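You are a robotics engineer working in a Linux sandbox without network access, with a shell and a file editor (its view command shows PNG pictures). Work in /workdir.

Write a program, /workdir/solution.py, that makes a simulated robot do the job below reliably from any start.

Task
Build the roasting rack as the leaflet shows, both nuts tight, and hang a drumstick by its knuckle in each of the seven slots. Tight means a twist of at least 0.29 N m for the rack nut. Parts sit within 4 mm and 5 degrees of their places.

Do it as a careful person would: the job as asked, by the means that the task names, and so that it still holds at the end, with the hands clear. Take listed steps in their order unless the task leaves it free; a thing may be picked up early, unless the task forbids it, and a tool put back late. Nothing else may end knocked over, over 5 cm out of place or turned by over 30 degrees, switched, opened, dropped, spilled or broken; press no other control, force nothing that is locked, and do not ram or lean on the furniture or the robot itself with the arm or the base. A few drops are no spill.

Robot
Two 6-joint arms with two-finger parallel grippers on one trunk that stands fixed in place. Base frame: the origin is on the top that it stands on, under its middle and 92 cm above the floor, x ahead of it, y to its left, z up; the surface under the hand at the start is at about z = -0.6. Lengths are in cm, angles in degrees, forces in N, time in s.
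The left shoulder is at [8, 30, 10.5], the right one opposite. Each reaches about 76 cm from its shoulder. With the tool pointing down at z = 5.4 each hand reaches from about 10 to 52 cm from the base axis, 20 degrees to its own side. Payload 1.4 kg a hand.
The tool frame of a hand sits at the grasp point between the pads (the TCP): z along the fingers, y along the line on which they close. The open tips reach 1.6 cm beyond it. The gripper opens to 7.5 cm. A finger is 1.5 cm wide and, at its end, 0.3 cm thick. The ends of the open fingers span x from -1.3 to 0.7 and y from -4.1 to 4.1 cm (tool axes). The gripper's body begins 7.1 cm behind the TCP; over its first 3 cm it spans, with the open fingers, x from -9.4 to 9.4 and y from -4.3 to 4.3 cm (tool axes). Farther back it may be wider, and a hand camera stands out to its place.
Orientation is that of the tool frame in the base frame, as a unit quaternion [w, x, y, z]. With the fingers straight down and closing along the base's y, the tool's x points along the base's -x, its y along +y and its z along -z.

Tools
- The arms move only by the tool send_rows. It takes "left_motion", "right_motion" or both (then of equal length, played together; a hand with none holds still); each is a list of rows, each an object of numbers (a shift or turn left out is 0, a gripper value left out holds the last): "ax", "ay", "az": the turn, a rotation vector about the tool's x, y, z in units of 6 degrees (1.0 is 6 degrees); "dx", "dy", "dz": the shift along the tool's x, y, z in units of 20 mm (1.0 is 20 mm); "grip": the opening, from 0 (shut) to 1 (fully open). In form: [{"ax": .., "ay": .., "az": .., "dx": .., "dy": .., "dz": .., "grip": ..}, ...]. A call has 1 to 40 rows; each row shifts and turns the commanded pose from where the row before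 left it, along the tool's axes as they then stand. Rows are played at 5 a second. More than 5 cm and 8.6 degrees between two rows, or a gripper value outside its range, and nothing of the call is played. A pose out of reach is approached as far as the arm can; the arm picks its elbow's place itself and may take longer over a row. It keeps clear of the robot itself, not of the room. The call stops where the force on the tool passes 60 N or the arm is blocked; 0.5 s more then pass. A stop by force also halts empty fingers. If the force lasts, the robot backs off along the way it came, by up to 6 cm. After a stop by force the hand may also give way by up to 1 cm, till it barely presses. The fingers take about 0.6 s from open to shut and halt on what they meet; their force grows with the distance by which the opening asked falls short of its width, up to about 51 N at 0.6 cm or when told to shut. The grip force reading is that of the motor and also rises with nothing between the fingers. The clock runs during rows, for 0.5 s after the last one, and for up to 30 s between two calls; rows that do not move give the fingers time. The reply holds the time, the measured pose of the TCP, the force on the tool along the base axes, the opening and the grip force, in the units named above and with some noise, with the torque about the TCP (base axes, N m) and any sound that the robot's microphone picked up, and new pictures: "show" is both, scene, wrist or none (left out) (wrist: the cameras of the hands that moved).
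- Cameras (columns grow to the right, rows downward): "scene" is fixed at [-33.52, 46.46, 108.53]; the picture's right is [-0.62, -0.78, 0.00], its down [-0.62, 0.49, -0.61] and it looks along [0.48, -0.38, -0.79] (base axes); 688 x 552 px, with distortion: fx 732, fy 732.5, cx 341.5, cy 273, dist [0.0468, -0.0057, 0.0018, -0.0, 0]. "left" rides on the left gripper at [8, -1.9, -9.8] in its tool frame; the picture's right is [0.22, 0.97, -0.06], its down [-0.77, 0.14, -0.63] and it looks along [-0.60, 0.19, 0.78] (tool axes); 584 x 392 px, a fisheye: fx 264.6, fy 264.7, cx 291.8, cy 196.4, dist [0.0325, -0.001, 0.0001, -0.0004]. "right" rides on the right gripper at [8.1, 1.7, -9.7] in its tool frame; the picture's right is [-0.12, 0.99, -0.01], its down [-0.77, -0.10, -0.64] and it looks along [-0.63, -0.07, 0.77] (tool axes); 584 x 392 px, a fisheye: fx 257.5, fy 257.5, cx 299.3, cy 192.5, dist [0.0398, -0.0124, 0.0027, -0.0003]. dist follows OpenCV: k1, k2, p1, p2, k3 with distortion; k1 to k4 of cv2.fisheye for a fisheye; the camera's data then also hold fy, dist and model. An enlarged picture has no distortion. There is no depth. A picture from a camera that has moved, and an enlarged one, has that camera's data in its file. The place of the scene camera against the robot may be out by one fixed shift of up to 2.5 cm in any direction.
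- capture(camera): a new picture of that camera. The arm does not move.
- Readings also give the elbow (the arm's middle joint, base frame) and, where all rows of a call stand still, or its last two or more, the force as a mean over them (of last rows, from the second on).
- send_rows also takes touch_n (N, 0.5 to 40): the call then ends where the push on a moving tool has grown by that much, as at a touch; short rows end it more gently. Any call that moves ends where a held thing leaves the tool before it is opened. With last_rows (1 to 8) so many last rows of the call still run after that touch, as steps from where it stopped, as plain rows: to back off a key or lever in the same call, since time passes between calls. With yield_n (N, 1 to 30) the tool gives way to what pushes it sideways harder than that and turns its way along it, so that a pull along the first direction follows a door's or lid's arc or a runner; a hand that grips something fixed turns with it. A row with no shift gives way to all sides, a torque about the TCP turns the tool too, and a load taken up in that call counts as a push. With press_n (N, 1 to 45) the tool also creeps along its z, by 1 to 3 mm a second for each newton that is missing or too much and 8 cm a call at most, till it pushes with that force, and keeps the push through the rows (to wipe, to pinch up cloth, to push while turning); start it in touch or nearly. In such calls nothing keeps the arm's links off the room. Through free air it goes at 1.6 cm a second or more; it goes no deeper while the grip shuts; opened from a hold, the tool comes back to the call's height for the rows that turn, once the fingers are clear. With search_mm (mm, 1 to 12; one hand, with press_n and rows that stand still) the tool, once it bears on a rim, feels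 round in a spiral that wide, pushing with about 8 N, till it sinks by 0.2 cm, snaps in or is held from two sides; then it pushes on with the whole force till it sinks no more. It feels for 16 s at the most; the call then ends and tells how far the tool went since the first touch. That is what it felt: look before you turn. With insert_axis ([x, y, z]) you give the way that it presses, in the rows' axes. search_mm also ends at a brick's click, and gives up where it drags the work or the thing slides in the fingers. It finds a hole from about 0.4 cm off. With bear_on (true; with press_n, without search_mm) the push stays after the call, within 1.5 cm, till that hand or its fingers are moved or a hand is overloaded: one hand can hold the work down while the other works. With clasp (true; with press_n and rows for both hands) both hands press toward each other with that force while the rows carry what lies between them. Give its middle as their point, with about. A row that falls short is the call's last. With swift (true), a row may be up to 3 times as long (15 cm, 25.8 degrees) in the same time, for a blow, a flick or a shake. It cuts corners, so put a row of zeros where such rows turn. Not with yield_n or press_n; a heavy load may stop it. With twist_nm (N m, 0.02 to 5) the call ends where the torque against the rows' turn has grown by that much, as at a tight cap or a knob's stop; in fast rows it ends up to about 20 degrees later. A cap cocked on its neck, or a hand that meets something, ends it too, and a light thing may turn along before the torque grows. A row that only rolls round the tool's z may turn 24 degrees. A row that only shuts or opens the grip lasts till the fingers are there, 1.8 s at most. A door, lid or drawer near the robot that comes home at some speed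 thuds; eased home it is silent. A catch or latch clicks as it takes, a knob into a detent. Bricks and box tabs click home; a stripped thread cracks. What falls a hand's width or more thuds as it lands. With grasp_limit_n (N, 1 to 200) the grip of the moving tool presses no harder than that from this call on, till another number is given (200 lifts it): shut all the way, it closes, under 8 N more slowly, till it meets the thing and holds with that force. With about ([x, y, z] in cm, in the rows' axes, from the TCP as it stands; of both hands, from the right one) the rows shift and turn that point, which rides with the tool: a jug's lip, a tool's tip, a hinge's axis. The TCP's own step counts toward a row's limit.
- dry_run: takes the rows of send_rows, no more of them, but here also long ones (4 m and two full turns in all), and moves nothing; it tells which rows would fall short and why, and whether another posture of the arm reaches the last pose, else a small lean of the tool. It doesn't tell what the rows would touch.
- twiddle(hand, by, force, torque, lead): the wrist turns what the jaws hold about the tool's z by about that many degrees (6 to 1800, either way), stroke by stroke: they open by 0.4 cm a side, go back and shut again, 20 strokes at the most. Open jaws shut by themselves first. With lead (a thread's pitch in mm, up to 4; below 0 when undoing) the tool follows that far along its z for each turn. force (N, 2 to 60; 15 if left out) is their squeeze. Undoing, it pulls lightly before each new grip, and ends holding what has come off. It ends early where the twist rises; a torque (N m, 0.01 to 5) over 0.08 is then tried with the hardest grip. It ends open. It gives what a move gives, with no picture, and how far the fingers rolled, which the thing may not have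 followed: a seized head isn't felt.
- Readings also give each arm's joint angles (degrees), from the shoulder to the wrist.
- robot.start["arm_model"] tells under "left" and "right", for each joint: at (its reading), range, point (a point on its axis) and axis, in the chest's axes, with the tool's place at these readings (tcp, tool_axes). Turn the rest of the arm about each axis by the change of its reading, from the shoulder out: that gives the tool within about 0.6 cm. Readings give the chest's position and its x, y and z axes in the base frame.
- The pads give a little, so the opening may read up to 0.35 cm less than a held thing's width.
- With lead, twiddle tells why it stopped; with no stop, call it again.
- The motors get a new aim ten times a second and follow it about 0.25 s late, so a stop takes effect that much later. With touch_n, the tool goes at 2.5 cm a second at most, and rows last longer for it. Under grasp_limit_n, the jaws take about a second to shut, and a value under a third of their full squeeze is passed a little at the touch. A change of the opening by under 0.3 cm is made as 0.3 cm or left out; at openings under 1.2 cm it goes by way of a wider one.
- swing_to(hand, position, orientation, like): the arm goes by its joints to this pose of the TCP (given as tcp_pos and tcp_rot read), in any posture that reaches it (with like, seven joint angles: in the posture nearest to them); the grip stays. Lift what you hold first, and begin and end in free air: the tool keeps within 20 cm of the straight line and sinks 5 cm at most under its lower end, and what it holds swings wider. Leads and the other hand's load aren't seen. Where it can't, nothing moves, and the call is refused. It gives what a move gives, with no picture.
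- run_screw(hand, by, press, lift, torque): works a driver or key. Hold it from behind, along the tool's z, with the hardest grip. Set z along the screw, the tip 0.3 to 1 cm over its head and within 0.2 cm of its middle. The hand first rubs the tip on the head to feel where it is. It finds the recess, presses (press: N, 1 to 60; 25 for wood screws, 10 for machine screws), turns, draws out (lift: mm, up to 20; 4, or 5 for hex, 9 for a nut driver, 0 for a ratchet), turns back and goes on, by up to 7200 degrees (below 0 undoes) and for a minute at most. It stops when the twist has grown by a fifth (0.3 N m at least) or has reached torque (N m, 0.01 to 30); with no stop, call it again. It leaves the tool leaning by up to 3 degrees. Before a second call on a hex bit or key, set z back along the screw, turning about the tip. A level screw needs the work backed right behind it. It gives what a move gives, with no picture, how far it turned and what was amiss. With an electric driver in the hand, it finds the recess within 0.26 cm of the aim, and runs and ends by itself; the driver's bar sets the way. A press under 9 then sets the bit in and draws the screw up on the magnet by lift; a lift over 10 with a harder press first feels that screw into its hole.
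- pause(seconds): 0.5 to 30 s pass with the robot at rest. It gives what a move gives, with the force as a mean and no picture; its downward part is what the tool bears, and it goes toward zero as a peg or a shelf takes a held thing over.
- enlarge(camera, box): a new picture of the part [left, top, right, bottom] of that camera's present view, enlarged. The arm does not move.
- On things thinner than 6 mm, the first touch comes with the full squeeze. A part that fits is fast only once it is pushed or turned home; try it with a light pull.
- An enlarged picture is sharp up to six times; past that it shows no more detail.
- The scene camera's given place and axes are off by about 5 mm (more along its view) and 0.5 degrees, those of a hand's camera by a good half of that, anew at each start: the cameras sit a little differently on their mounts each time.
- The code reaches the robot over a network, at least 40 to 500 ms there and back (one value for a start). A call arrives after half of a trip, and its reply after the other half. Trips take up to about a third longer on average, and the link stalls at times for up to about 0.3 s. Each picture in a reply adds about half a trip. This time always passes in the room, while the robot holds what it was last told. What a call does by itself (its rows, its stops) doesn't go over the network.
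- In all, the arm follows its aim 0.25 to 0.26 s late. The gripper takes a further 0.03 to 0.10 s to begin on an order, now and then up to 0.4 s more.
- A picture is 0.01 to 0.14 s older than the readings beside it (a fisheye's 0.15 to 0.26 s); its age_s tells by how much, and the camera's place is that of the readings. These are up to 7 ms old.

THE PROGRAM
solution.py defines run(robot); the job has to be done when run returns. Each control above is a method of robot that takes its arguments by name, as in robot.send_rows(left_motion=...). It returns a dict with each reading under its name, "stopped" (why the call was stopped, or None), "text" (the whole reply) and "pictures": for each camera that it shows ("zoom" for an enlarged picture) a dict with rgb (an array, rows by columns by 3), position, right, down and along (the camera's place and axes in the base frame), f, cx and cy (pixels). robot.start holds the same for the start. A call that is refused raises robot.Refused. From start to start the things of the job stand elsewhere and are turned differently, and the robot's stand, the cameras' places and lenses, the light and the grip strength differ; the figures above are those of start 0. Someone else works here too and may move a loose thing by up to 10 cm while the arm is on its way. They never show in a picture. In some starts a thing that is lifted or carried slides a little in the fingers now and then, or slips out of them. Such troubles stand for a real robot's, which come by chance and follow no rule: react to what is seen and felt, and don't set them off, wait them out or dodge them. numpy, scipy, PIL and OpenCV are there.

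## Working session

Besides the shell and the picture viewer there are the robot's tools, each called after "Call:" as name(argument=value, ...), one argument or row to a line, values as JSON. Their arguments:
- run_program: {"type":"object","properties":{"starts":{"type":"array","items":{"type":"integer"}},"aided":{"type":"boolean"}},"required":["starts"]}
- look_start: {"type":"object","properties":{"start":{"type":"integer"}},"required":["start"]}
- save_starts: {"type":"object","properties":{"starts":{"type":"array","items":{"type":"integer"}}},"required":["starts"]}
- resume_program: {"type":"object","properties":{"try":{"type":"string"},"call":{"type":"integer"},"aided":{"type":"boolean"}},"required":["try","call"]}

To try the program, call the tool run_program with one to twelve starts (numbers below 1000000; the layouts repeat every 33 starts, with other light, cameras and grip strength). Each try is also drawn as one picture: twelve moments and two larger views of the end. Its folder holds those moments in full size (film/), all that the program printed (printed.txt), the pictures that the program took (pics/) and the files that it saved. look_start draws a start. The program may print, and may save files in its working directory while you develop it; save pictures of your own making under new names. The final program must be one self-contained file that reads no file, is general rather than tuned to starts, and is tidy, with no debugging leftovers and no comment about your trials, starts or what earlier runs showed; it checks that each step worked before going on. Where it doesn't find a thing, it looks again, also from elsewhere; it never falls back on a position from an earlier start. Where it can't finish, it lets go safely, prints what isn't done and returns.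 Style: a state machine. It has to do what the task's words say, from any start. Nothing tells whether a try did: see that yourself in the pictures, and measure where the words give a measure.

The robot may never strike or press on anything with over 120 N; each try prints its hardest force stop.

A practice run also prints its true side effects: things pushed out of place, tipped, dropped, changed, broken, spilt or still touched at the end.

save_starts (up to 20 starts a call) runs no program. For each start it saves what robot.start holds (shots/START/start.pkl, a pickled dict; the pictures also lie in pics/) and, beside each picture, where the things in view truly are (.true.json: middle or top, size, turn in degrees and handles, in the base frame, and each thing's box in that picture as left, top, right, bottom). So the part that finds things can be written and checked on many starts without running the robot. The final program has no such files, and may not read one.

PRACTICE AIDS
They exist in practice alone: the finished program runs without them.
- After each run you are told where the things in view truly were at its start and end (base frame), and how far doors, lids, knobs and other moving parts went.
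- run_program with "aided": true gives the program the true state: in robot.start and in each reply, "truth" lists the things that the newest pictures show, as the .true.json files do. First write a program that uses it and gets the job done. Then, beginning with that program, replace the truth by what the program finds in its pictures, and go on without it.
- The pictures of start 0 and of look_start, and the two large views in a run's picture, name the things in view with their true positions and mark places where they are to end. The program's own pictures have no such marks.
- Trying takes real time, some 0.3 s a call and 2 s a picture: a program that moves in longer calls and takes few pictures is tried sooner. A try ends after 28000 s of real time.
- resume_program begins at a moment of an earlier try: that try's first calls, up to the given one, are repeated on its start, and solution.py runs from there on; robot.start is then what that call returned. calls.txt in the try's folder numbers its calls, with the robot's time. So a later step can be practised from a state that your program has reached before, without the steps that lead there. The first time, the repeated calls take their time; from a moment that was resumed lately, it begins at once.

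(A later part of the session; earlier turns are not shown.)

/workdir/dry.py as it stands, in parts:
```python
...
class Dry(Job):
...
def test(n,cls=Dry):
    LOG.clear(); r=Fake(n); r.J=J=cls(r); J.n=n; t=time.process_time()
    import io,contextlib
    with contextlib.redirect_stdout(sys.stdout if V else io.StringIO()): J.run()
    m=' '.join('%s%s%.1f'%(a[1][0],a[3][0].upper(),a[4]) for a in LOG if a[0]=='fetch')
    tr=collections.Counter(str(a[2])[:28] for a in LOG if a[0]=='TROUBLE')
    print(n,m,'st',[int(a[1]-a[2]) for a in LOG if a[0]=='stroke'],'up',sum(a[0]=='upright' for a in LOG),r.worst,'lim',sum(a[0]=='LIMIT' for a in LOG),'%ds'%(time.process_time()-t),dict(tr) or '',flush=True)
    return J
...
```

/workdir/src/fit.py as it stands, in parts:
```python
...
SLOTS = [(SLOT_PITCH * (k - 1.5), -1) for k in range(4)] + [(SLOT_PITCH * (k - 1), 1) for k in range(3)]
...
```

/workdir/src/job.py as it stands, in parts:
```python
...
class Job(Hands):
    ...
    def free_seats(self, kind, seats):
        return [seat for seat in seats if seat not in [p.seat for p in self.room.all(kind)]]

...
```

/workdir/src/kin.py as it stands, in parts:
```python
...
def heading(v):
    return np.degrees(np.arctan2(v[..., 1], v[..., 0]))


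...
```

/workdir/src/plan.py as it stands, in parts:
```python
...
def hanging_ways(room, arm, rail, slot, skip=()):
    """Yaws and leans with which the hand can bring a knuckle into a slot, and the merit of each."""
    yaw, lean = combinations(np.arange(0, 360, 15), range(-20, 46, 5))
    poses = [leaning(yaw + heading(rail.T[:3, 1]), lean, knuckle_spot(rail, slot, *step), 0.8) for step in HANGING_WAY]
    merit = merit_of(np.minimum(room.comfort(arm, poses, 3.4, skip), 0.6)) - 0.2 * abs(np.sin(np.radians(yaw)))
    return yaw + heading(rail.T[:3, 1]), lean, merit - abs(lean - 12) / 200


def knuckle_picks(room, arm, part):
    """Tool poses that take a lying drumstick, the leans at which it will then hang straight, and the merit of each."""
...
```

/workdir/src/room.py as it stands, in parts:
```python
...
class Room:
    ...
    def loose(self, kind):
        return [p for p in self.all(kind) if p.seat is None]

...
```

```bash
cd /workdir && cat src/plan.py src/room.py
```

```text
# ------------------------------------------------------------------- grasps
TIP, PAD_MIDDLE, PAD_HALF = 1.6, -0.15, 0.85
WIDTHS = {"post": POST_WIDTH, "rail": SLOT_PITCH - 2 * SLOT_HALF, "nut": 2 * NUT_RADIUS, "drumstick": 2 * KNUCKLE_RADIUS}
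SPANS = {"post": 4.0, "rail": 5.25, "nut": 4.6, "drumstick": 4.2}
HANGING_PLACE, HANGING_WAY, HANGING_LAG = 1.85, ((3.3, 1.4), (2.1, 1.2), (0, 0.5), (0, 4)), 12

HOPELESS = -5
Plan = collections.namedtuple("Plan", "merit arm part grasp goal")


def leaning(yaw, lean, spot, depth):
    """Tool poses that lean from straight down, the camera's side sinking, with the spot so deep between the tips."""
    R = turn(Z, yaw) @ turn(Y, -np.asarray(lean, float)) @ DOWN
    return pose(R, spot - R[..., 0] * PAD_MIDDLE - R[..., 2] * (TIP - np.asarray(depth)[..., None]))


def lean_of(up):
    """The lean at which this direction of the tool points upward."""
    return math.degrees(math.atan2(-up[0], -up[2]))


def tip_depth(height, lean):
    """How deep a spot at this height over a floor can lie between tips that lean so far."""
    return (height - PAD_HALF * abs(np.sin(np.radians(lean)))) / np.cos(np.radians(lean))


def nut_grasps(yaw, lean, scale):
    return leaning(yaw, lean, Z * 1.15 * scale, tip_depth(1.15 * scale - 0.2, lean))


def lowest_tip(tools):
    return (tools[..., 2, :] @ np.transpose([(PAD_MIDDLE + side * PAD_HALF, 0, TIP, 1) for side in (-1, 1)])).min(-1)


def underside(part, T):
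    return (T[..., 2, :3] @ OUTLINES[part.kind][:, :3].T).min(-1) * part.scale + T[..., 2, 3]


def grasps(part, T):
    """Tool poses, in the frame of a part that rests at T, by which it can be carried, and what speaks against each."""
    s, floor = part.scale, underside(part, T)
    if part.kind == "post":
        yaw, lean, height = combinations(range(0, 360, 90), range(-50, 61, 10), (10.5, 12.3))
        picks, against = T @ leaning(yaw, lean, np.outer(height, Z * s), 1.4), abs(lean - 10) / 300
    elif part.kind == "nut":
        yaw, lean = combinations(range(0, 360, 30), range(-180, 180, 10))
        picks = T @ leaning(yaw, lean, Z * 1.15 * s, 0.9)
        against = abs(picks[:, 2, 1]) + abs(picks[:, 2, 0]) / 4
    else:
        yaw, lean, tab = combinations((90, -90), range(0, 51, 10), (-1, 0, 1))
        spots = np.c_[tab * SLOT_PITCH / 2, np.where(tab, 2.35, -2.35), np.full(len(tab), -RAIL_THICKNESS / 2)]
        picks, raised = T @ leaning(yaw, lean, spots * s, tip_depth(1.1 * s, lean)), T[2, 3] > 1.5
        floor, against = floor * (not raised), 0.1 * abs(tab) + (abs(lean - 25) / 200 if raised else lean / 5)
    return inv(T) @ shifted(picks, np.outer(np.maximum(floor + 0.08 - lowest_tip(picks), 0), Z)), against


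def before(part, picks):
    """Where the hand stands just before it closes in."""
    return shifted(picks, -6 * picks[..., :3, 2] if part.kind == "post" else 4.5 * Z)


def merit_of(comfort):
    """A grasp with little room counts as much worse, and one with none as hopeless."""
    return comfort - 3 * np.maximum(0.25 - comfort, 0) - 9 * (comfort <= 0)


def pick_comfort(room, arm, part, picks):
    return room.comfort(arm, [picks, before(part, picks)], SPANS[part.kind] * part.scale, [part])


def plan_carry(room, arm, part, goals, rise, start=None, worth=0.0):
    """The grasp and the index of the goal that suit best for setting a part down from so far above."""
    start = part.T if start is None else start
    if arm.load:
        holds, against, comfort = inv(arm.hold)[None], np.zeros(1), np.ones(1)
    else:
        holds, against = grasps(part, start)
        comfort = pick_comfort(room, arm, part, start @ holds)
    comfort = np.repeat(comfort[:, None], len(goals), 1)
    live = np.nonzero(comfort > 0)
    ends = goals[live[1]] @ holds[live[0]]
    comfort[live] = np.minimum(comfort[live], room.comfort(arm, [ends, shifted(ends, rise * Z)], WIDTHS[part.kind] + 1, [part]))
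    merit = merit_of(comfort) + worth - (against + room.whim(part, len(holds)))[:, None]
    k, goal = np.unravel_index(merit.argmax(), merit.shape)
    return Plan(merit.max(), arm, part, holds[k], goal)


def stroke(room, arm, nut, seat, grasp):
    """The widest range of turns about a nut's axis, highest first, that the arm can make with this grasp."""
    yaws, run, best = np.arange(0, -720, -10), [], []
    poses = seat @ pose(turn(Z, yaws[:36])) @ grasp
    comfort = room.comfort(arm, [shifted(poses, Z * rise) for rise in (0.3, 1.0)], SPANS["nut"], [nut])
    for yaw, free in zip(yaws, np.tile(comfort > 0.15, 2)):
        run = run + [yaw] if free else []
        best = max(best, run, key=len)
    return (best[0], best[-1]) if best else (0, 0)


def plan_nut(room, arm, nut, seat, lean):
    """How an arm would take a nut with this lean; the goal is the grasp and the stroke with which it would turn it."""
    grasp, turns = nut_grasps(0, lean, nut.scale), pose(turn(Z, np.arange(0, 360, 15)))
    comfort, (high, low) = pick_comfort(room, arm, nut, nut.T @ turns @ grasp), stroke(room, arm, nut, seat, grasp)
    comfort += bool(arm.load) * 99 + 0.1 * np.maximum(np.minimum(np.roll(comfort, 2), np.roll(comfort, -2)), 0)
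    merit = merit_of(min(comfort.max(), 0.6, (high - low - 40) / 100)) + min(high - low, 170) / 170 - abs(lean - 15) / 100
    return Plan(merit + room.whim(nut), arm, nut, turns[comfort.argmax()] @ grasp, (grasp, high, low))


def knuckle_spot(rail, slot, out, up):
    """Where a knuckle's middle is, so far out of its slot and above the rail."""
    return rail.at(slot[0], slot[1] * (HANGING_PLACE + out), KNUCKLE_MIDDLE + up)[:3, 3]


def hanging_ways(room, arm, rail, slot, skip=()):
    """Yaws and leans with which the hand can bring a knuckle into a slot, and the merit of each."""
    yaw, lean = combinations(np.arange(0, 360, 15), range(-20, 46, 5))
    poses = [leaning(yaw + heading(rail.T[:3, 1]), lean, knuckle_spot(rail, slot, *step), 0.8) for step in HANGING_WAY]
    merit = merit_of(np.minimum(room.comfort(arm, poses, 3.4, skip), 0.6)) - 0.2 * abs(np.sin(np.radians(yaw)))
    return yaw + heading(rail.T[:3, 1]), lean, merit - abs(lean - 12) / 200


def knuckle_picks(room, arm, part):
    """Tool poses that take a lying drumstick, the leans at which it will then hang straight, and the merit of each."""
    side, lean, roll = combinations((1, -1), range(-30, 41, 10), (0, -8, 8))
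    knuckle, axis = part.at(0, 0, KNUCKLE_MIDDLE)[:3, 3], part.T[:3, 2]
    picks = pose(turn(axis, roll), knuckle) @ leaning(
        heading(np.outer(side, axis)), lean, np.zeros(3), tip_depth(1.05 * part.scale - abs(roll) / 50, lean))
    merit = merit_of(np.minimum(pick_comfort(room, arm, part, picks), 0.6)) - abs(lean) / 200 - abs(roll) / 25
    return picks, lean + side * HANGING_LAG, merit + room.whim(part, len(merit))


def plan_drumsticks(room, rail, slots):
    """Share the loose drumsticks out among the free slots; gives the plans for the first open row."""
    loose = room.loose("drumstick")
    picks = {(arm, part): knuckle_picks(room, arm, part) for arm in room.arms for part in loose}
    ways = {(arm, slot): hanging_ways(room, arm, rail, slot) for arm in room.arms for slot in slots}

    def plan(arm, part, slot):
        (poses, straight, here), (_, leans, there) = picks[arm, part], ways[arm, slot]
        merit = here + (there - abs(straight[:, None] - leans) / 80).max(1)
        return Plan(merit.max(), arm, part, inv(part.T) @ poses[merit.argmax()], slot)

    table = [[max((plan(arm, part, slot) for arm in room.arms), key=lambda p: p.merit) for slot in slots] for part in loose]
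    pairs = zip(*optimize.linear_sum_assignment([[p.merit for p in row] for row in table], maximize=True))
    return [table[i][j] for i, j in pairs if slots[j][1] == slots[0][1]]


# ----------------------------------------------------------------- the room
BOARD, UNKNOWN_HEIGHT, ELBOW_ROOM, CUPBOARD_FRONT, CUPBOARD_HEIGHT = 0.8, 23, 13, 34, 49
SPACE = np.array([(-30, -95, 0), (80, 75, 60)])
TIP_ALLOWANCE = np.repeat([1.3, 0.9, 0.5], [4, 4, 6])
# Rounded boxes that cover each part: centre, half sizes, rounding.
SOLIDS = {
    "tray": [solid for side in (-1, 1) for solid in (
        ((0, side * (TRAY_HALF[1] - 0.3), TRAY_RIM / 2), (TRAY_HALF[0] - 0.3, 0, TRAY_RIM / 2 - 0.3), 0.3),
        ((side * (TRAY_HALF[0] - 0.3), 0, TRAY_RIM / 2), (0, TRAY_HALF[1] - 0.3, TRAY_RIM / 2 - 0.3), 0.3),
        ((side * SOCKET_X, 0, SOCKET_TOP / 2), (0.75, 0.75, SOCKET_TOP / 2 - 0.3), 0.3))],
    "post": [((0, 0, 7.4), (0, 0, 6.9), 0.7)],
    "rail": [((0, 0, -RAIL_THICKNESS / 2), (*RAIL_HALF - 0.15, 0), 0.15)],
    "nut": [((0, 0, 0.9), (0.35, 0.35, 0), 0.9)],
    "drumstick": [((0, 0, 0.4), (0, 0, 0), 1.1), ((0, 0, -2.5), (0, 0, 1.5), 0.7), ((0, 0, -7.2), (0, 0, 1.3), 1.95)],
}
TWIST_NEEDED, TWIST_AIM = 0.29, 0.4
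SHOWN_IN_RACK = {"post": "standing post", "drumstick": "knuckle"}


class Part:
    """A piece of the kit or a drumstick; its seat is its place in the rack, or None while it is loose."""

    def __init__(self, kind, T, scale):
        self.kind, self.T, self.scale = kind, T, scale
        self.seat, self.failures, self.turns, self.twists = None, 0, 0, []
        self.balls = scale * np.array([
            (*p, r) for c, half, r in SOLIDS[kind]
            for p in c + np.transpose(combinations(*[np.linspace(-h, h, 1 + math.ceil(h)) for h in half]))])

    def tight(self):
        """Whether a nut has taken enough twist; the more strokes have slipped on it, the less reserve is asked."""
        return max(self.twists, default=0) > np.interp(len(self.twists), (1, 7), (TWIST_AIM, TWIST_NEEDED))

    def at(self, *point):
        """The frame at a point of the part, given in nominal sizes."""
        return self.T @ pose(p=np.array(point) * self.scale)

    def points(self):
        return apply(self.T, self.balls[:, :3])

    def outline(self):
        return OUTLINES[self.kind if self.seat is None else SHOWN_IN_RACK.get(self.kind, self.kind)]

    def corners(self):
        return apply(self.T, self.outline()[:, :3] * self.scale)

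    def solids(self):
        return [(self.at(*c), np.array(half) * self.scale, r * self.scale) for c, half, r in SOLIDS[self.kind]]


def distance(solid, points):
    T, half, rounding = solid
    d = abs((points - T[:3, 3]) @ T[:3, :3]) - half
    return norm(np.maximum(d, 0)) + np.minimum(d.max(-1), 0) - rounding


class Room:
    """What the arms have to keep clear of, and ways between it."""

    def __init__(self, arms):
        self.arms, self.parts, self.random = arms, [], np.random.default_rng(0)
        self.tall, self.worked, self.field = 0, np.array([foot(hand) - X * x for hand in SIDE for x in (0, 30)]), None

    def all(self, kind):
        return [p for p in self.parts if p.kind == kind]

    def loose(self, kind):
        return [p for p in self.all(kind) if p.seat is None]

    def fitted(self, kind):
        return [p for p in self.all(kind) if p.seat is not None]

    def other(self, arm):
        return self.arms[arm is self.arms[0]]

    def whim(self, part, shape=None):
        """Chance terms for the merits of plans, so that a part with which things went wrong is tried in other ways."""
        return self.random.normal(0, 0.12 * min(part.failures, 4), shape)

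    def chart(self, views):
        heights = ndimage.maximum_filter(relief(views, grid(*SPACE, 0.4, 0)), 9)
        self.tall = sample(np.float32(heights + 2 * (heights > 0)), (grid(*SPACE, 1.0, 0) - SPACE[0])[..., :2] / 0.4)

    def fence(self):
        """Map the distance to tall things, to the robot's mast and feet, and to the unknown beyond the parts' area."""
        self.worked = np.vstack([self.worked] + [p.points() for p in self.parts])
        floor, sides = grid(*SPACE, 1.0, 0), spatial.ConvexHull(self.worked[:, :2]).equations
        beyond, x, y = (floor[..., :2] @ sides[:, :2].T + sides[:, 2]).max(-1), floor[..., 0], floor[..., 1]
        mast, feet = np.hypot(x + 3, y), np.hypot(x - foot("left")[0], abs(y) - foot("left")[1])
        heights = np.max([self.tall * (beyond > 1), UNKNOWN_HEIGHT * (beyond > ELBOW_ROOM), 99 * (mast < 6.3), 8 * (mast < 8),
                          15 * (feet < 6), 99 * (y > self.worked[:, 1].max() + ELBOW_ROOM - 2)], 0)
        z = np.arange(SPACE[1, 2])
        free = (z >= heights[..., None]) & ((z < CUPBOARD_HEIGHT) | (x < CUPBOARD_FRONT)[..., None])
        self.field = np.float32(ndimage.distance_transform_edt(free).swapaxes(0, 1))

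    def to_surroundings(self, centres, radii):
        return ndimage.map_coordinates(self.field, np.moveaxis(centres - SPACE[0], -1, 0), order=1, mode="nearest") - radii

    def to_parts(self, centres, radii, skip):
        """The gap, up to 5 cm, between each of these balls and the parts."""
        gaps = np.full(centres.shape[:-1], 5.0)
        for solid in [s for p in self.parts if p not in skip for s in p.solids()]:
            reach = abs(solid[0][:3, :3]) @ solid[1] + solid[2] + 5 + radii[:, None]
            near = np.nonzero((abs(centres - solid[0][:3, 3]) < reach).all(-1))
            gaps[near] = np.minimum(gaps[near], distance(solid, centres[near]) - radii[near[-1]])
        return gaps

    def overlap(self, part, T):
        return -self.to_parts(apply(T, part.balls[:, :3]), part.balls[:, 3], [part]).min()

    def room_for(self, part, T, skip):
        centres, radii = apply(T, part.balls[:, :3]), part.balls[:, 3]
        return min(self.to_parts(centres, radii, [part, *skip]).min(), self.to_surroundings(centres, radii).min())

    def gaps(self, arm, q, span=None, skip=()):
        """Gaps by row of joint angles, kind of obstacle and ball of the arm; the other arm counts as being at rest."""
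        centres, radii = arm.balls(q, span)
        frames, (others, sizes) = chain(arm.hand, q), self.other(arm).balls(self.other(arm).rest, FULL_OPENING)
        beside = (centres - frames[1][:, None, :3, 3]) @ frames[1][:, :3, :3]
        beside[..., 2] -= np.clip(beside[..., 2], 0, UPPER)
        wrist_out = ((frames[5] - frames[0])[:, :3, 3] * frames[0][:, :3, 0]).sum(1)
        apart = (spatial.distance.cdist(centres.reshape(-1, 3), others) - sizes).min(1).reshape(len(q), -1)
        return np.stack([self.to_parts(centres, radii, [arm.load, *skip]), self.to_surroundings(centres, radii),
                         centres[..., 2] - BOARD - radii, apart - radii - 1,
                         np.where(np.arange(len(radii)) < N_HAND_BALLS, norm(beside) - radii - 6, wrist_out[:, None] - 2)], 1)

    def clearance(self, arm, q):
        return self.gaps(arm, q).min((1, 2))

    def comfort(self, arm, stages, span, skip):
        """From 0 (barely) to 1 (easily), or below 0: how well the arm can take each choice of pose in all its stages."""
        angles = [arm.angles(poses) for poses in stages]
        comfort = np.minimum(np.min([slack(q) for q in angles], 0) / 12, 1)
        for q in angles:
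            live = comfort > 0
            if live.any():
                gaps = self.gaps(arm, q[live], span, skip).min(1)
                gaps[:, :len(TIP_ALLOWANCE)] += TIP_ALLOWANCE
                comfort[live] = np.minimum(comfort[live], gaps.min(1) / 1.5)
        return comfort

    def roomy(self, arm, poses):
        """Joint angles for those of these poses that lie in free air, and their indices."""
        q = arm.angles(poses)
        k = np.nonzero(slack(q) > 2)[0]
        k = k[self.clearance(arm, q[k]) > 2.5] if len(k) else k
        return q[k], k

    def route(self, arm, goal):
        """Joint angles that lead to the goal through free air; near its ends the way may be as tight as they are."""
        ends = np.array([arm.aim, goal])
        room, trees = self.gaps(arm, ends).min(2), ([ends[:1]], [ends[1:]])

        def allowed(q, margin):
            needed = (room - 0.3 + 0.05 * margin * effort(q[:, None], ends)[..., None]).min(1)
            return (self.gaps(arm, q).min(2) > np.minimum(needed, margin)).all(1)

        def free(a, b, margin):
            q = np.linspace(a, b, 3 + int(effort(a, b)))
            return allowed(q[::5], margin).all() and allowed(q, margin).all()

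        def shortened(way, margin):
            k = next(k for k in range(len(way) - 1, 0, -1) if k == 1 or free(way[0], way[k], margin))
            return [way[k]] + (shortened(way[k:], margin) if k < len(way) - 1 else [])

        if free(*ends, 2):
            return [goal]
        for spread, margin in ((6, 2), (12, 2), (25, 2), (45, 2), (6, 1), (12, 1), (25, 1), (45, 1)):
            aside = self.random.normal(0, spread, (400, 6)) * (1, 1, 1, 0.5, 0.5, 1)
            aside[:, 3] -= aside[:, 1] + aside[:, 2]
            vias = ends[0] + np.clip(self.random.uniform(-0.3, 1.3, (400, 1)), 0, 1) * (goal - ends[0]) + aside
            vias = np.clip(vias, LOW + 2, HIGH - 2)
            vias = vias[allowed(vias, margin + 0.5)][:80]
            for via in vias[np.argsort(effort(vias[:, None], ends).sum(1))]:
                ways = []
                for tree in trees:
                    way = min(tree, key=lambda w: effort(w[-1], via))
                    if free(way[-1], via, margin):
                        ways.append(np.vstack([way, via]))
                        tree.append(ways[-1])
                if len(ways) == 2:
                    return shortened(np.vstack([ways[0], ways[1][-2::-1]]), margin)
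        raise Trouble("there is no free way")

    def viewpoints(self, arm, target, side, reach):
        """Joint angles from which the camera sees the target from about that side and distance, with their faults."""
        n = 1200
        sides = unit(unit(side) + self.random.normal(0, 0.25, (n, 3)))
        eyes = target + sides * reach * self.random.uniform(0.85, 1.4, (n, 1))
        rays = unit(np.c_[self.random.uniform(-0.3, 0.3, n), self.random.uniform(-0.75, -0.45, n), np.ones(n)])
        aimed = turn(unit(np.cross(sides, rays)), np.degrees(np.arccos(-(rays * sides).sum(1))))
        cameras = pose(turn(sides, self.random.uniform(0, 360, n)) @ aimed, eyes)
        q, k = self.roomy(arm, cameras @ inv(arm.calibration.camera(arm.hand)))
        faults = norm(eyes[k] - target - unit(side) * reach) + 0.03 * norm(q - arm.aim) + 10 * bool(arm.load)
        return [(fault, arm, angles) for fault, angles in zip(faults, q)]
```

```bash
cd /workdir && cat src/kin.py src/arm.py dry.py
```

```text
import collections
import contextlib
import copy
import math

import cv2
import numpy as np
from scipy import linalg, ndimage, optimize, spatial
from scipy.spatial.transform import Rotation

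# ---------------------------------------------------------------- geometry
X, Y, Z = np.eye(3)
DOWN = np.diag([-1.0, 1.0, -1.0])


def norm(v):
    return np.linalg.norm(v, axis=-1)


def unit(v):
    return np.asarray(v, float) / np.maximum(norm(v), 1e-12)[..., None]


def turn(axis, angle=1.0):
    """Rotation matrices of the rotation vectors axis * angle, in degrees."""
    w = np.radians(np.asarray(axis, float) * np.asarray(angle, float)[..., None])
    return Rotation.from_rotvec(w.reshape(-1, 3)).as_matrix().reshape(w.shape + (3,))


def turn_of(R):
    return np.degrees(Rotation.from_matrix(R[..., :3, :3]).as_rotvec())


def pose(R=np.eye(3), p=(0, 0, 0)):
    T = np.zeros(np.broadcast_shapes(R.shape[:-2], np.shape(p)[:-1]) + (4, 4))
    T[..., :3, :3], T[..., :3, 3], T[..., 3, 3] = R[..., :3, :3], p, 1
    return T


def inv(T):
    return np.linalg.inv(T)


def apply(T, points):
    return np.asarray(points, float) @ T[:3, :3].T + T[:3, 3]


def shifted(T, d):
    return pose(T, T[..., :3, 3] + d)


def wrap(angle, period=360.0):
    return (angle + period / 2) % period - period / 2


def heading(v):
    return np.degrees(np.arctan2(v[..., 1], v[..., 0]))


def combinations(*values):
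    """Every combination of the given values, as one flat array for each."""
    return [a.ravel() for a in np.meshgrid(*values, indexing="ij")]


def line(A, B, step=1.0, step_deg=5.0):
    """Poses from A, which is left out, straight to B."""
    w, d = turn_of(inv(A) @ B), B[:3, 3] - A[:3, 3]
    shares = np.linspace(0, 1, 1 + max(1, math.ceil(norm(d) / step), math.ceil(norm(w) / step_deg)))[1:]
    return pose(A[:3, :3] @ turn(w, shares), A[:3, 3] + d * shares[:, None])


# -------------------------------------------------------------- kinematics
UPPER, FORE, FORE_RISE = 26.4, math.hypot(24.5, 6.0), math.atan2(6.0, 24.5)
WRIST_DROP, WRIST_TO_TCP = 7.4, np.array([4.4, 0.0, 16.63])
JOINT_AXES = (2, 1, 1, 1, 0, 2)
SIDE = {"left": 1.0, "right": -1.0}
LOW = np.array([-145.0, -50.0, 28.0, -88.0, -88.0, -118.0])
HIGH = np.array([145.0, 115.0, 160.0, 88.0, 88.0, 118.0])


def foot(hand):
    return np.array([6.0, 30.0 * SIDE[hand], 10.5])


def chain(hand, q):
    """Frames at the six joints and the tool, for angles (azimuth, shoulder, elbow, pitch, sway, roll)."""
    angles = np.radians(np.asarray(q) - (0, 0, 90, 90, 0, 0))
    offsets = (foot(hand), (2, 0, 0), (0, 0, UPPER), (24.5, 0, 6), (0, 0, -WRIST_DROP), (0, 0, 0))
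    T, frames = np.eye(4), []
    for k, (offset, axis) in enumerate(zip(offsets, JOINT_AXES)):
        step = np.zeros(angles.shape[:-1] + (4, 4)) + pose(p=offset)
        a, b, sine = (axis + 1) % 3, (axis + 2) % 3, np.sin(angles[..., k])
        step[..., a, a] = step[..., b, b] = np.cos(angles[..., k])
        step[..., b, a], step[..., a, b] = sine, -sine
        T = T @ step
        frames.append(T)
    return frames + [T @ pose(DOWN, DOWN @ WRIST_TO_TCP)]


def forward(hand, q):
    return chain(hand, q)[-1]


def inverse(hand, T):
    """Joint angles for tool poses, whatever the limits; not a number beyond the arm's length."""
    w = T[..., :3, 3] - T[..., :3, :3] @ WRIST_TO_TCP - foot(hand)
    M = turn(Z, -heading(w)) @ T[..., :3, :3] @ DOWN
    pitch = np.arctan2(M[..., 0, 2], M[..., 2, 2])
    sway, roll = -np.arcsin(np.clip(M[..., 1, 2], -1, 1)), np.arctan2(M[..., 1, 0], M[..., 1, 1])
    r, h = norm(w[..., :2]) - 2 + WRIST_DROP * np.sin(pitch), w[..., 2] + WRIST_DROP * np.cos(pitch)
    cosine = (r * r + h * h - UPPER ** 2 - FORE ** 2) / (2 * UPPER * FORE)
    bend = np.arccos(np.where(abs(cosine) < 0.985, cosine, np.nan))
    shoulder, elbow = np.arctan2(r, h) - np.arctan2(FORE * np.sin(bend), UPPER + FORE * cosine), bend + FORE_RISE
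    return np.degrees(np.stack([np.radians(heading(w)), shoulder, elbow, pitch + math.pi - shoulder - elbow, sway, roll], -1))


def slack(q):
    """Degrees left to the nearest joint limit; below zero where the angles are out of reach."""
    return np.nan_to_num(np.minimum(q - LOW, HIGH - q).min(-1), nan=-90.0)


def effort(a, b):
    """Roughly how far the arm has to move between joint angles."""
    return norm((a - b) * (0.8, 0.8, 0.7, 0.5, 0.4, 0.25))


def read_pose(reply, hand):
    w, x, y, z = reply[hand + "_tcp_rot"]
    return pose(Rotation.from_quat([x, y, z, w]).as_matrix(), reply[hand + "_tcp_pos"])


# --------------------------------------------------------------------- arms
class Trouble(Exception):
    """A step did not go as planned."""


FULL_OPENING = 7.5
FRICTION = np.array([0.15, 0.55, 0.52, 0.35, 0.3, 0.27])
FINGER_BALLS = np.array([(x, y, z, r) for y, z, r, xs in (
    (0.15, 1.2, 0.4, (-0.6, 0.3)), (0.45, 0, 0.55, (-1.3, 0.2)), (0.85, -1.5, 0.9, (-2.7, -1.4, -0.1)),
    (1.4, -3.3, 1.4, (-4.4, -2.5, -0.6)), (1.8, -5.3, 1.8, (-7, -4, -1))) for x in xs])
HAND_BALLS = np.array([(*p, 1.9) for p in ring(3.3, 7, (-4.4, 0, -8))] + [(-4.4, 0, z, 3.3) for z in (-10, -14, -18)])
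N_HAND_BALLS = 2 * len(FINGER_BALLS) + len(HAND_BALLS) + 3
LINK_BALLS = {1: np.array([(0, 0, z, 4.5) for z in (17, 24)]),
              2: np.array([(x, 0, 5.5, 4.2) for x in (2, 8, 14, 20, 24.5)]),
              3: np.array([(0, 0, -6, 4.5), (4, 0, -6, 4.0), (-4, 0, -6, 4.0)])}
WIDE = (0, -0.85), 1.1


def dangle(tool, hold):
    """The pose into which a drumstick swings when its knuckle is held lightly."""
    y, knuckle = tool[..., :3, 1], (tool @ hold @ (0, 0, KNUCKLE_MIDDLE, 1))[..., :3]
    x = unit(np.cross(y, Z))
    return pose(np.stack([x, y, np.cross(x, y)], -1), knuckle - KNUCKLE_MIDDLE * np.cross(x, y))


class Arm:
    """One arm. Its joint angles are those of the motors; its poses are the true ones."""

    def __init__(self, robot, hand, calibration):
        self.robot, self.hand, self.calibration = robot, hand, calibration
        self.lens, self.reply = robot.start["pictures"][hand], robot.start
        self.aim = self.sent = self.q
        self.span, self.squeeze, self.sag, self.play = FULL_OPENING, 200, np.zeros(6), np.zeros(6)
        self.load = self.hold = self.grasped = self.lift = self.wide = None
        self.rest, self.idle_twists = np.array([0.0, -20, 84, 86, 0, 0]), [0.06]

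    @property
    def q(self):
        return inverse(self.hand, read_pose(self.reply, self.hand))

    @property
    def opening(self):
        return self.reply[self.hand + "_opening"]

    @property
    def grip_force(self):
        return self.reply[self.hand + "_finger_force"]

    @property
    def force(self):
        return np.array(self.reply.get(self.hand + "_mean force") or self.reply[self.hand + "_wrist_force"])

    @property
    def torque(self):
        return np.array(self.reply[self.hand + "_ft_torque"])

    def tool(self, q=None):
        """The tool's pose at these angles, or where it stands."""
        q = self.q if q is None else q
        true = q + self.calibration.offset(self.hand, q) + self.play
        return shifted(forward(self.hand, true), self.calibration.stand(self.hand))

    def angles(self, poses):
        q = inverse(self.hand, shifted(poses, -self.calibration.stand(self.hand))) - self.play
        return q - self.calibration.offset(self.hand, q - self.calibration.offset(self.hand, q))

    def nearest(self, poses, give=15):
        """Joint angles along poses; at a joint's limit the tool keeps its place and turns by up to so many degrees."""
        def misfit(q, target):
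            off = inv(target) @ self.tool(q)
            return np.r_[60 * off[:3, 3], turn_of(off) * (1.4, 1, 1)]

        path = np.vstack([self.aim, self.angles(poses)])
        for k in np.nonzero(slack(path[1:]) < 0)[0]:
            guess = np.clip(path[k + 1] if slack(path[k + 1]) > -30 else path[k], LOW, HIGH)
            fit = optimize.least_squares(misfit, guess, bounds=(LOW, HIGH), args=(poses[k],), ftol=1e-3, max_nfev=25)
            if norm(fit.fun) > give:
                raise Trouble("a pose is out of reach")
            path[k + 1] = fit.x
        return path[1:]

    def balls(self, q, span=None):
        """Centres and radii of balls over the fingers (tips first), hand and links; with no span given also over the load."""
        load = self.load if span is None else None
        finger = FINGER_BALLS + (0, (max(self.span, self.opening) if span is None else span) / 2, 0, 0)
        eye = self.calibration.camera(self.hand)[:3, 3]
        hand = [np.stack([finger, finger * (1, -1, 1, 1)], 1).reshape(-1, 4), HAND_BALLS,
                np.c_[np.linspace(eye + (0.8, 0, -0.7), (2, 0, -12.5), 3), [1.6, 1.4, 1.4]]]
        if load:
            hand.append(np.c_[apply(self.hold, load.balls[:, :3]), load.balls[:, 3]])
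        frames, groups = chain(self.hand, q + self.calibration.offset(self.hand, q)), {6: np.vstack(hand), **LINK_BALLS}
        centres = [g[:, :3] @ frames[k][..., :3, :3].swapaxes(-1, -2) + frames[k][..., None, :3, 3] for k, g in groups.items()]
        radii = [g[:, 3] for g in groups.values()]
        if load and load.kind == "drumstick":
            hanging = dangle(frames[6], self.hold)
            centres.append(load.balls[:, :3] @ hanging[..., :3, :3].swapaxes(-1, -2) + hanging[..., None, :3, 3])
            radii.append(load.balls[:, 3])
        return np.concatenate(centres, -2) + self.calibration.stand(self.hand), np.concatenate(radii)

    def send(self, path, span=None, lead=0.0, swift=False):
        """Play a row for each of these joint angles, led by so many degrees; the first row sets the fingers' span."""
        orders = np.vstack([self.sent, np.clip(path + self.sag + lead, LOW - 1.5, HIGH + 1.5)])
        poses, longest = forward(self.hand, orders), np.array([4.8, 8.3]) * (3 if swift else 1)
        poses = np.concatenate([poses[:1]] + [line(a, b, *longest) for a, b in zip(poses, poses[1:])])
        steps = inv(poses[:-1]) @ poses[1:]
        rows = [dict(zip(("ax", "ay", "az", "dx", "dy", "dz"), map(float, r)))
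                for r in np.c_[turn_of(steps) / 6, steps[:, :3, 3] / 2]]
        if span is not None:
            self.span, rows[0]["grip"] = span, float(np.clip(span / FULL_OPENING, 0, 1))
        self.wide = None
        for first in range(0, len(rows), 40):
            self.reply = self.robot.send_rows(swift=swift, grasp_limit_n=self.squeeze,
                                              **{self.hand + "_motion": rows[first:first + 40]})
            why = self.reply["stopped"] or "out of reach" in self.reply["text"] and "the arm fell short"
            if why:
                self.start_afresh()
                raise Trouble(why)
        self.aim, self.sent = np.array(path[-1]), orders[-1]

    def start_afresh(self):
        """After a call that ended early, make the pose that is read the one from which the next rows start."""
        self.aim = self.sent = self.q
        with contextlib.suppress(self.robot.Refused):
            self.reply = self.robot.swing_to(hand=self.hand, position=self.reply[self.hand + "_tcp_pos"],
                                             orientation=self.reply[self.hand + "_tcp_rot"])

    def wait(self, rows=2):
        self.send([self.aim] * rows, lead=self.sent - self.aim - self.sag)

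    def grip(self, span, squeeze=200):
        self.squeeze = squeeze
        self.send([self.aim], span, self.sent - self.aim - self.sag)

    def sweep(self, way):
        """Go through joint angles, starting and ending each stretch softly."""
        corners, path, speed = np.vstack([self.aim, way]), [], 2.5 if self.load else 4.0
        for a, b in zip(corners, corners[1:]):
            poses = forward(self.hand, np.linspace(a, b, 9))
            steps = inv(poses[:-1]) @ poses[1:]
            length = np.maximum(norm(steps[:, :3, 3]), norm(turn_of(steps)) / 1.8).sum()
            pace = np.minimum(np.arange(1, math.ceil(length / speed) + 3), 3.0)
            pace = np.cumsum(np.minimum(pace, pace[::-1]))
            path.append(a + np.outer(pace / pace[-1], b - a))
        self.play = np.zeros(6)
        self.send(np.vstack(path))

    def follow(self, poses, swift=False, give=15):
        """Go through poses, each joint led by what its friction holds it back."""
        path = self.nearest(np.asarray(poses), give)
        moved = path - np.vstack([[self.q] * 3, path])[:-3]
        self.send(path, lead=FRICTION * np.tanh(moved / 0.15), swift=swift)

    def slide(self, target, step=1.0, give=15):
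        self.follow(line(self.tool(self.aim), target, step), give=give)

    def circle(self, centre, radius):
        self.follow(shifted(centre, ring(radius, 10, 0)[np.arange(12) % 10]))

    def creep(self, target, points=(0, 0, 0), within=0.08, tries=4):
        """Work against sag and friction until the readings put these points of the tool on the target."""
        for _ in range(tries):
            if norm((apply(self.tool(), points) - apply(target, points)) * (1, 1, 0.6)).max() < within:
                break
            self.follow([target])
            self.sag = np.clip(self.sag + 0.4 * (self.aim - self.q), -1, 1)

    def picture(self, centre, half):
        reply = self.robot.enlarge(camera=self.hand, box=zoom_box(self.lens, centre, half))
        return self.calibration.view(reply["pictures"]["zoom"], self.hand, self.opening)

    def glance(self):
        """A wide picture from where the hand stands; it also tells the joints' play."""
        if self.wide is None:
            self.wide = self.picture(*WIDE)
            self.calibration.locate(self.wide)
            self.play = self.wide.play
        return self.wide

    def look(self, points, margin=1.0):
        """A picture that is enlarged on these points."""
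        wide = self.glance()
        seen = apply(inv(wide.T), np.reshape(points, (-1, 3)))
        depth = np.maximum(seen[:, 2:], 0.45 * norm(seen)[:, None])
        lo, hi = ((seen[:, :2] - margin) / depth).min(0), ((seen[:, :2] + margin) / depth).max(0)
        hi[1] = max(hi[1], 2 * WIDE[0][1] - lo[1])
        view = self.picture((lo + hi) / 2, np.clip((hi - lo).max() / 2, 0.25, 1.4))
        self.calibration.place(view, wide.play)
        view.doubt = wide.doubt
        return view
# dry.py starts... : run the state machine on a perfect kinematic robot with true part poses (no vision)
import sys,json,glob,pickle,time,os
import numpy as np
np.set_printoptions(precision=1,suppress=True,linewidth=200)
exec(''.join(open('/workdir/src/%s.py'%x).read() for x in 'kin cam fit find arm room plan job'.split()))
V=int(os.environ.get('V',0)); LOG=[]
def P(*a):
    LOG.append(a)
    if V and a[0] not in('fast','wrench','above','below','miss','open','held','seen','home'): print(*['%.2f'%x if isinstance(x,float) else x for x in a])
def checkpoint(*a): pass
class Fake:
    class Refused(Exception): pass
    def __init__(s,n):
        s.start=pickle.load(open(f'/workdir/shots/{n%33}/start.pkl','rb')); s.T={h:forward(h,np.array([0,-8,82,84,0,0.])) for h in SIDE}; s.op={h:7.5 for h in SIDE}
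        s.rows=0; s.worst=np.full(5,9.)
    def reply(s):
        r=dict(stopped=None,text='')
        for h in SIDE:
            x,y,z,w=Rotation.from_matrix(s.T[h][:3,:3]).as_quat()
            r.update({h+'_tcp_pos':s.T[h][:3,3],h+'_tcp_rot':[w,x,y,z],h+'_opening':s.op[h],h+'_finger_force':2,h+'_wrist_force':[0,0,0],h+'_ft_torque':[0,0,.6 if hasattr(s,'J') and s.J.part and s.J.part.turns>5.5 else .06]})
        return r
    def send_rows(s,swift,grasp_limit_n,**m):
        (k,rows),=m.items(); h=k[:-7]
        for row in rows:
            s.T[h]=s.T[h]@pose(turn(np.array([row['ax'],row['ay'],row['az']])*6),np.array([row['dx'],row['dy'],row['dz']])*2); s.rows+=1
            if 'grip' in row: s.op[h]=row['grip']*7.5 or WIDTHS[s.J.part.kind]*s.J.scale
            q=inverse(h,s.T[h])
            if slack(q)<-2.5: P('LIMIT',h,q)
        return s.reply()
class NoView:
    def __getattr__(s,n): return lambda *a,**k:s
Arm.glance=Arm.look=lambda s,*a:NoView()
best_views=lambda v,*a:v
_sweep=Arm.sweep
def sweep(s,way):
    J=s.robot.J; c=np.vstack([s.aim,way]); q=np.vstack([np.linspace(a,b,12) for a,b in zip(c,c[1:])])
    G=J.room.gaps(s,q).min((0,2)); s.robot.worst=np.minimum(s.robot.worst,G)
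    if G.min()<0: P('TIGHT',s.hand,J.state,G)
    if len(way)>1: P('vias',len(way)-1,int(effort(c[1:],c[:-1]).sum()),int(effort(c[0],c[-1])))
    if s.load and s.load.kind=='drumstick':
        for x in q: swing(s,s.tool(x))
    _sweep(s,way)
Arm.sweep=sweep
def swing(a,tool):
    g=lean_of(tool[2,:3]); lam=max(a.lam,12) if a.squeeze>3 else a.lam; a.alpha=np.clip(a.alpha,g-lam,g+lam)
class Dry(Job):
    def rise(s):
        
        for a in s.arms: a.reply=a.robot.reply(); a.aim=a.sent=a.q
        n=s.n; th={}; rnd=s.rnd=np.random.default_rng(n)
        for f in glob.glob(f'/workdir/shots/{n%33}/pics/*.true.json'):
            for t in json.load(open(f))['things']: th[t['name'],tuple(t['centre'])]=t
        s.calibration.errors=s.calibration.errors+np.tile(ERROR_SPREAD*np.r_[np.ones(6),np.zeros(15)],2)*rnd.normal(0,1,42)
        tr=next(t for t in th.values() if t['name']=='drip tray'); s.scale=k=tr['size'][0]/29.2; z0=tr['foot_top_z'][0]
        floor=grid(*SPACE,1.0,0); s.room.tall=0*floor[...,0]
        for t in th.values():
            c=np.array(t['centre'])-z0*Z; nm=t['name']
            if nm=='kettle': s.room.tall=25.*(np.minimum(norm(floor[...,:2]-c[:2])-10,norm(floor[...,:2]-t['handles'][0][:2])-4)<0)
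            if 'yaw' not in t: continue
            R=turn(Z,t['yaw']); lo,hi=np.array(t['foot_top_z'])-z0
            if nm=='drip tray': p=s.tray=Part('tray',pose(R,c*(1,1,0)),k); p.seat=0
            elif nm=='slotted rail': p=s.rail=Part('rail',pose(R@turn(Z,180*rnd.integers(2)),(*c[:2],hi)),k)
            elif nm in('rack post','rack nut'): p=Part(nm[5:],pose(R,(*c[:2],lo)),k)
            elif nm=='chicken drumstick': p=Part('drumstick',pose(turn(Z,t['yaw']-90)@turn(Y,95),c)@pose(p=4.55*k*Z),k)
            else: continue
            s.room.parts.append(p)
        for arm in s.arms: arm.rest[0]=SIDE[arm.hand]*np.clip(1.5*(SIDE[arm.hand]*s.tray.T[1,3]-6),0,40)
        s.room.fence(); s.setup(); return 'choose'
    def setup(s): pass
    def track(s,*a,**k): pass
    def grips(s,*a): return True
    def search(s):
        p=s.missing.pop(0); s.room.parts.append(p)
        if p.kind=='drumstick' and s.state0!='shift': p.T=getattr(p,'was',p.T)
        return 'choose'
    state0=''
    def seize(s,plan):
        plan.part.was=plan.part.T; Job.seize(s,plan); a=plan.arm; a.alpha=lean_of(a.hold[:3,2]); a.lam=s.rnd.choice([2,10,20,40])
    def check_hold(s,arm,views,outline=None):
        if outline=='drumstick':
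            swing(arm,arm.tool()); T=leaning(0,arm.alpha,np.zeros(3),0.); arm.hold=inv(T)@dangle(T,arm.grasped)
        arm.load.T=arm.tool()@arm.hold; return True
def test(n,cls=Dry):
    LOG.clear(); r=Fake(n); r.J=J=cls(r); J.n=n; t=time.process_time()
    import io,contextlib
    with contextlib.redirect_stdout(sys.stdout if V else io.StringIO()): J.run()
    m=' '.join('%s%s%.1f'%(a[1][0],a[3][0].upper(),a[4]) for a in LOG if a[0]=='fetch')
    tr=collections.Counter(str(a[2])[:28] for a in LOG if a[0]=='TROUBLE')
    print(n,m,'st',[int(a[1]-a[2]) for a in LOG if a[0]=='stroke'],'up',sum(a[0]=='upright' for a in LOG),r.worst,'lim',sum(a[0]=='LIMIT' for a in LOG),'%ds'%(time.process_time()-t),dict(tr) or '',flush=True)
    return J
MOST_TROUBLES=6; FRICTION=FRICTION*0
if __name__=='__main__':
    for n in sys.argv[1:]: test(int(n))
```

```bash
cd /workdir && V=1 timeout 300 python dry.py 25 2>&1 | tail -50
```

```text
STATE choose
STATE hang_drumstick
hang_drumstick: no hand can move the drumstick
TROUBLE hang_drumstick no hand can move the drumstick
STATE recover
STATE choose
STATE search
STATE choose
STATE hang_drumstick
hang_drumstick: no hand can move the drumstick
TROUBLE hang_drumstick no hand can move the drumstick
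STATE recover
STATE choose
STATE hang_drumstick
hang_drumstick: no hand can move the drumstick
TROUBLE hang_drumstick no hand can move the drumstick
STATE recover
STATE choose
STATE hang_drumstick
fetch drumstick [27.5 23.6  2. ] left 1.03 z [ 0.   0.2 -1. ]
upright 28.51 slant 20.00 way 337.00 30 0.46 2
vias 1 54 46
hung (-8.7, -1) [ 0.  -1.8  0. ]
STATE choose
STATE hang_drumstick
fetch drumstick [ 30.9 -27.4   2.1] right 1.10 z [-0.  0. -1.]
upright 2.00 slant 2.00 way 7.00 15 0.53 2
upright 15.00 slant 2.00 way 7.00 15 0.53 2
hung (5.8, 1) [0.  1.8 0. ]
STATE choose
STATE hang_drumstick
fetch drumstick [19.8 24.5  2. ] left 1.05 z [ 0.   0.2 -1. ]
upright 21.50 slant 20.00 way 337.00 20 0.51 2
vias 2 55 54
hung (-5.8, 1) [0.  1.8 0. ]
STATE choose
STATE hang_drumstick
hang_drumstick: no hand can move the drumstick
TROUBLE hang_drumstick no hand can move the drumstick
STATE recover
STATE choose
STATE search
STATE choose
STATE hang_drumstick
hang_drumstick: no hand can move the drumstick
TROUBLE hang_drumstick no hand can move the drumstick
STATE finish
vias 1 57 57
Not done: 1 of 7 drumstick(s)
25 pL1.0 pR1.0 rL1.5 rR0.7 nR1.5 nR1.4 dR1.0 dL1.0 dR0.7 dL1.0 dR1.1 dL1.0 st [170, 150] up 10 [ 1.2 -0.7  2.9  9.   1.2] lim 0 16s {'no hand can move the drumsti': 6}
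```

```bash
cd /workdir && V=1 timeout 300 python dry.py 15 2>&1 | tail -50
```

```text
STATE hang_drumstick
fetch drumstick [21.3 12.   2.2] right 1.03 z [ 0.   0.2 -1. ]
vias 1 72 72
upright 50.00 slant 40.00 way 10.00 30 0.46 2
hang_drumstick: there is no room to lean the hand
TROUBLE hang_drumstick there is no room to lean the hand
STATE recover
STATE choose
STATE hang_drumstick
upright 50.00 slant 40.00 way 10.00 30 0.46 2
vias 1 26 25
upright 30.00 slant 40.00 way 10.00 30 0.46 2
vias 3 110 87
hung (2.9, -1) [-0.  -1.9  0. ]
STATE choose
STATE hang_drumstick
fetch drumstick [28.5 11.3  2.2] right 0.79 z [ 0.   0.2 -1. ]
upright 50.08 slant 40.00 way -5.00 20 0.26 2
vias 2 34 30
upright 20.00 slant 40.00 way -5.00 20 0.26 2
vias 3 123 83
hung (8.7, -1) [-0.  -1.8  0. ]
STATE choose
STATE hang_drumstick
fetch drumstick [ 21.9 -47.9   2.1] right 1.12 z [ 0.  0. -1.]
vias 1 68 67
upright 1.99 slant 2.00 way -5.00 15 0.56 2
upright 15.00 slant 2.00 way -5.00 15 0.56 2
hung (0.0, 1) [0.  1.9 0. ]
STATE choose
STATE hang_drumstick
fetch drumstick [ 36.4 -49.3   2.1] right 1.10 z [ 0.  0. -1.]
upright 39.99 slant 40.00 way 340.00 40 0.41 2
hung (5.8, 1) [0.  1.9 0. ]
STATE choose
STATE hang_drumstick
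fetch drumstick [35.7 10.6  2.2] right 0.75 z [ 0.1  0.6 -0.8]
vias 1 68 67
upright 60.00 slant 20.00 way -5.00 45 0.43 2
upright 45.00 slant 20.00 way -5.00 45 0.43 2
vias 1 51 51
hung (-5.8, 1) [-0.   1.9  0. ]
STATE choose
STATE check
vias 3 94 82
STATE choose
STATE finish
vias 3 95 82
Done: the rack is built and loaded.
15 pR1.0 pL0.8 rR0.9 nR1.1 nR1.6 dR1.1 dR1.1 dR1.0 dR0.8 dR1.1 dR1.1 dR0.7 st [110, 180] up 14 [1.  0.  2.6 1.6 2. ] lim 0 15s {'there is no room to lean the': 1}
```

```bash
cd /workdir && cat > /tmp/t25.py <<'E'
import sys; sys.argv=sys.argv[:1]+sys.argv[1:]
src=open('/workdir/dry.py').read().replace("if __name__=='__main__'","if 0")
exec(src)
class D(Dry):
    def hang_drumstick(s):
        room=s.room; slots=s.free_seats('drumstick',SLOTS)
        print('tray',s.tray.T[:3,3],heading(s.tray.T[:3,0]),s.scale)
        for p in room.loose('drumstick'): print('  pick',p.T[:3,3],p.T[:3,2],['%.2f'%knuckle_picks(room,a,p)[2].max() for a in s.arms])
        for sl in slots: print('  slot',sl,['%.2f'%hanging_ways(room,a,s.rail,sl)[2].max() for a in s.arms])
        return Dry.hang_drumstick(s)
MOST_TROUBLES=1
J=test(int(sys.argv[1]),D)
E
python /tmp/t25.py 25
```

```text
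25 pL1.0 pR1.0 rL1.5 rR0.7 nR1.5 nR1.4 dR1.0 dL1.0 dR0.7 st [170, 150] up 6 [ 1.2 -0.7  3.2  9.   1.2] lim 0 15s {'no hand can move the drumsti': 1}
```

```bash
cd /workdir && V=1 python /tmp/t25.py 25 | grep -v STATE | tail -70
```

```text
tray [19.5 -4.8  0. ] -98.00000000000001 0.952054794520548
  pick [19.8 24.5  2. ] [ 0.1  1.  -0.1] ['0.60', '0.45']
  pick [27.5 23.6  2. ] [ 0.1  1.  -0.1] ['0.60', '0.40']
  pick [35.2 22.7  2. ] [ 0.1  1.  -0.1] ['0.60', '0.40']
  pick [ 19.  -23.3   2.1] [ 0.4  0.9 -0.1] ['-10.10', '-10.28']
  pick [ 20.7 -32.9   2.1] [-0.6 -0.8 -0.1] ['-39.75', '0.47']
  pick [ 30.9 -27.4   2.1] [ 0.2  1.  -0.1] ['0.02', '0.50']
  pick [ 38.3 -25.5   2.1] [-0.1  1.  -0.1] ['-19.65', '0.60']
  slot (-8.7, -1) ['0.51', '0.44']
  slot (-2.9, -1) ['0.46', '0.44']
  slot (2.9, -1) ['0.39', '0.51']
  slot (8.7, -1) ['0.36', '0.51']
  slot (-5.8, 1) ['0.53', '0.51']
  slot (0.0, 1) ['0.49', '0.53']
  slot (5.8, 1) ['0.46', '0.53']
fetch drumstick [ 38.3 -25.5   2.1] right 1.03 z [-0.   0.2 -1. ]
upright 50.00 slant 40.00 way 7.00 40 0.41 2
upright 40.00 slant 40.00 way 7.00 40 0.41 2
vias 4 152 91
upright 36.16 slant 3.84 way 7.00 35 0.43 2
hung (8.7, -1) [ 0.  -1.9  0. ]
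tray [19.5 -4.8  0. ] -98.00000000000001 0.952054794520548
  pick [19.8 24.5  2. ] [ 0.1  1.  -0.1] ['0.60', '0.45']
  pick [27.5 23.6  2. ] [ 0.1  1.  -0.1] ['0.60', '0.40']
  pick [35.2 22.7  2. ] [ 0.1  1.  -0.1] ['0.60', '0.40']
  pick [ 19.  -23.3   2.1] [ 0.4  0.9 -0.1] ['-10.10', '-10.28']
  pick [ 20.7 -32.9   2.1] [-0.6 -0.8 -0.1] ['-39.75', '0.47']
  pick [ 30.9 -27.4   2.1] [ 0.2  1.  -0.1] ['0.02', '0.50']
  slot (-8.7, -1) ['0.51', '0.44']
  slot (-2.9, -1) ['0.46', '0.44']
  slot (2.9, -1) ['0.39', '0.51']
  slot (-5.8, 1) ['0.53', '0.51']
  slot (0.0, 1) ['0.49', '0.53']
  slot (5.8, 1) ['0.46', '0.53']
fetch drumstick [35.2 22.7  2. ] left 1.01 z [-0. -0. -1.]
vias 1 37 37
upright 20.00 slant 20.00 way 322.00 20 0.46 2
vias 4 94 52
hung (-2.9, -1) [ 0.  -1.9  0. ]
tray [19.5 -4.8  0. ] -98.00000000000001 0.952054794520548
  pick [19.8 24.5  2. ] [ 0.1  1.  -0.1] ['0.60', '0.45']
  pick [27.5 23.6  2. ] [ 0.1  1.  -0.1] ['0.60', '0.40']
  pick [ 19.  -23.3   2.1] [ 0.4  0.9 -0.1] ['-10.10', '-10.28']
  pick [ 20.7 -32.9   2.1] [-0.6 -0.8 -0.1] ['-39.75', '0.47']
  pick [ 30.9 -27.4   2.1] [ 0.2  1.  -0.1] ['0.02', '0.50']
  slot (-8.7, -1) ['0.51', '0.44']
  slot (2.9, -1) ['0.39', '0.51']
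  slot (-5.8, 1) ['0.53', '0.51']
  slot (0.0, 1) ['0.49', '0.53']
  slot (5.8, 1) ['0.46', '0.53']
fetch drumstick [ 20.7 -32.9   2.1] right 0.74 z [-0.1  0.1 -1. ]
vias 1 62 62
upright 5.97 slant 10.00 way 37.00 5 0.13 2
vias 4 105 74
upright 17.11 slant 11.13 way 7.00 20 0.51 2
vias 1 12 12
hung (2.9, -1) [ 0.  -1.9  0. ]
tray [19.5 -4.8  0. ] -98.00000000000001 0.952054794520548
  pick [19.8 24.5  2. ] [ 0.1  1.  -0.1] ['0.60', '0.45']
  pick [27.5 23.6  2. ] [ 0.1  1.  -0.1] ['0.60', '0.40']
  pick [ 19.  -23.3   2.1] [ 0.4  0.9 -0.1] ['-10.10', '-10.28']
  pick [ 30.9 -27.4   2.1] [ 0.2  1.  -0.1] ['0.08', '0.60']
  slot (-8.7, -1) ['0.51', '0.44']
  slot (-5.8, 1) ['0.53', '0.51']
  slot (0.0, 1) ['0.49', '0.53']
  slot (5.8, 1) ['0.46', '0.53']
hang_drumstick: no hand can move the drumstick
TROUBLE hang_drumstick no hand can move the drumstick
Not done: 4 of 7 drumstick(s)
25 pL1.0 pR1.0 rL1.5 rR0.7 nR1.5 nR1.4 dR1.0 dL1.0 dR0.7 st [170, 150] up 6 [ 1.2 -0.7  3.2  9.   1.2] lim 0 15s {'no hand can move the drumsti': 1}
```

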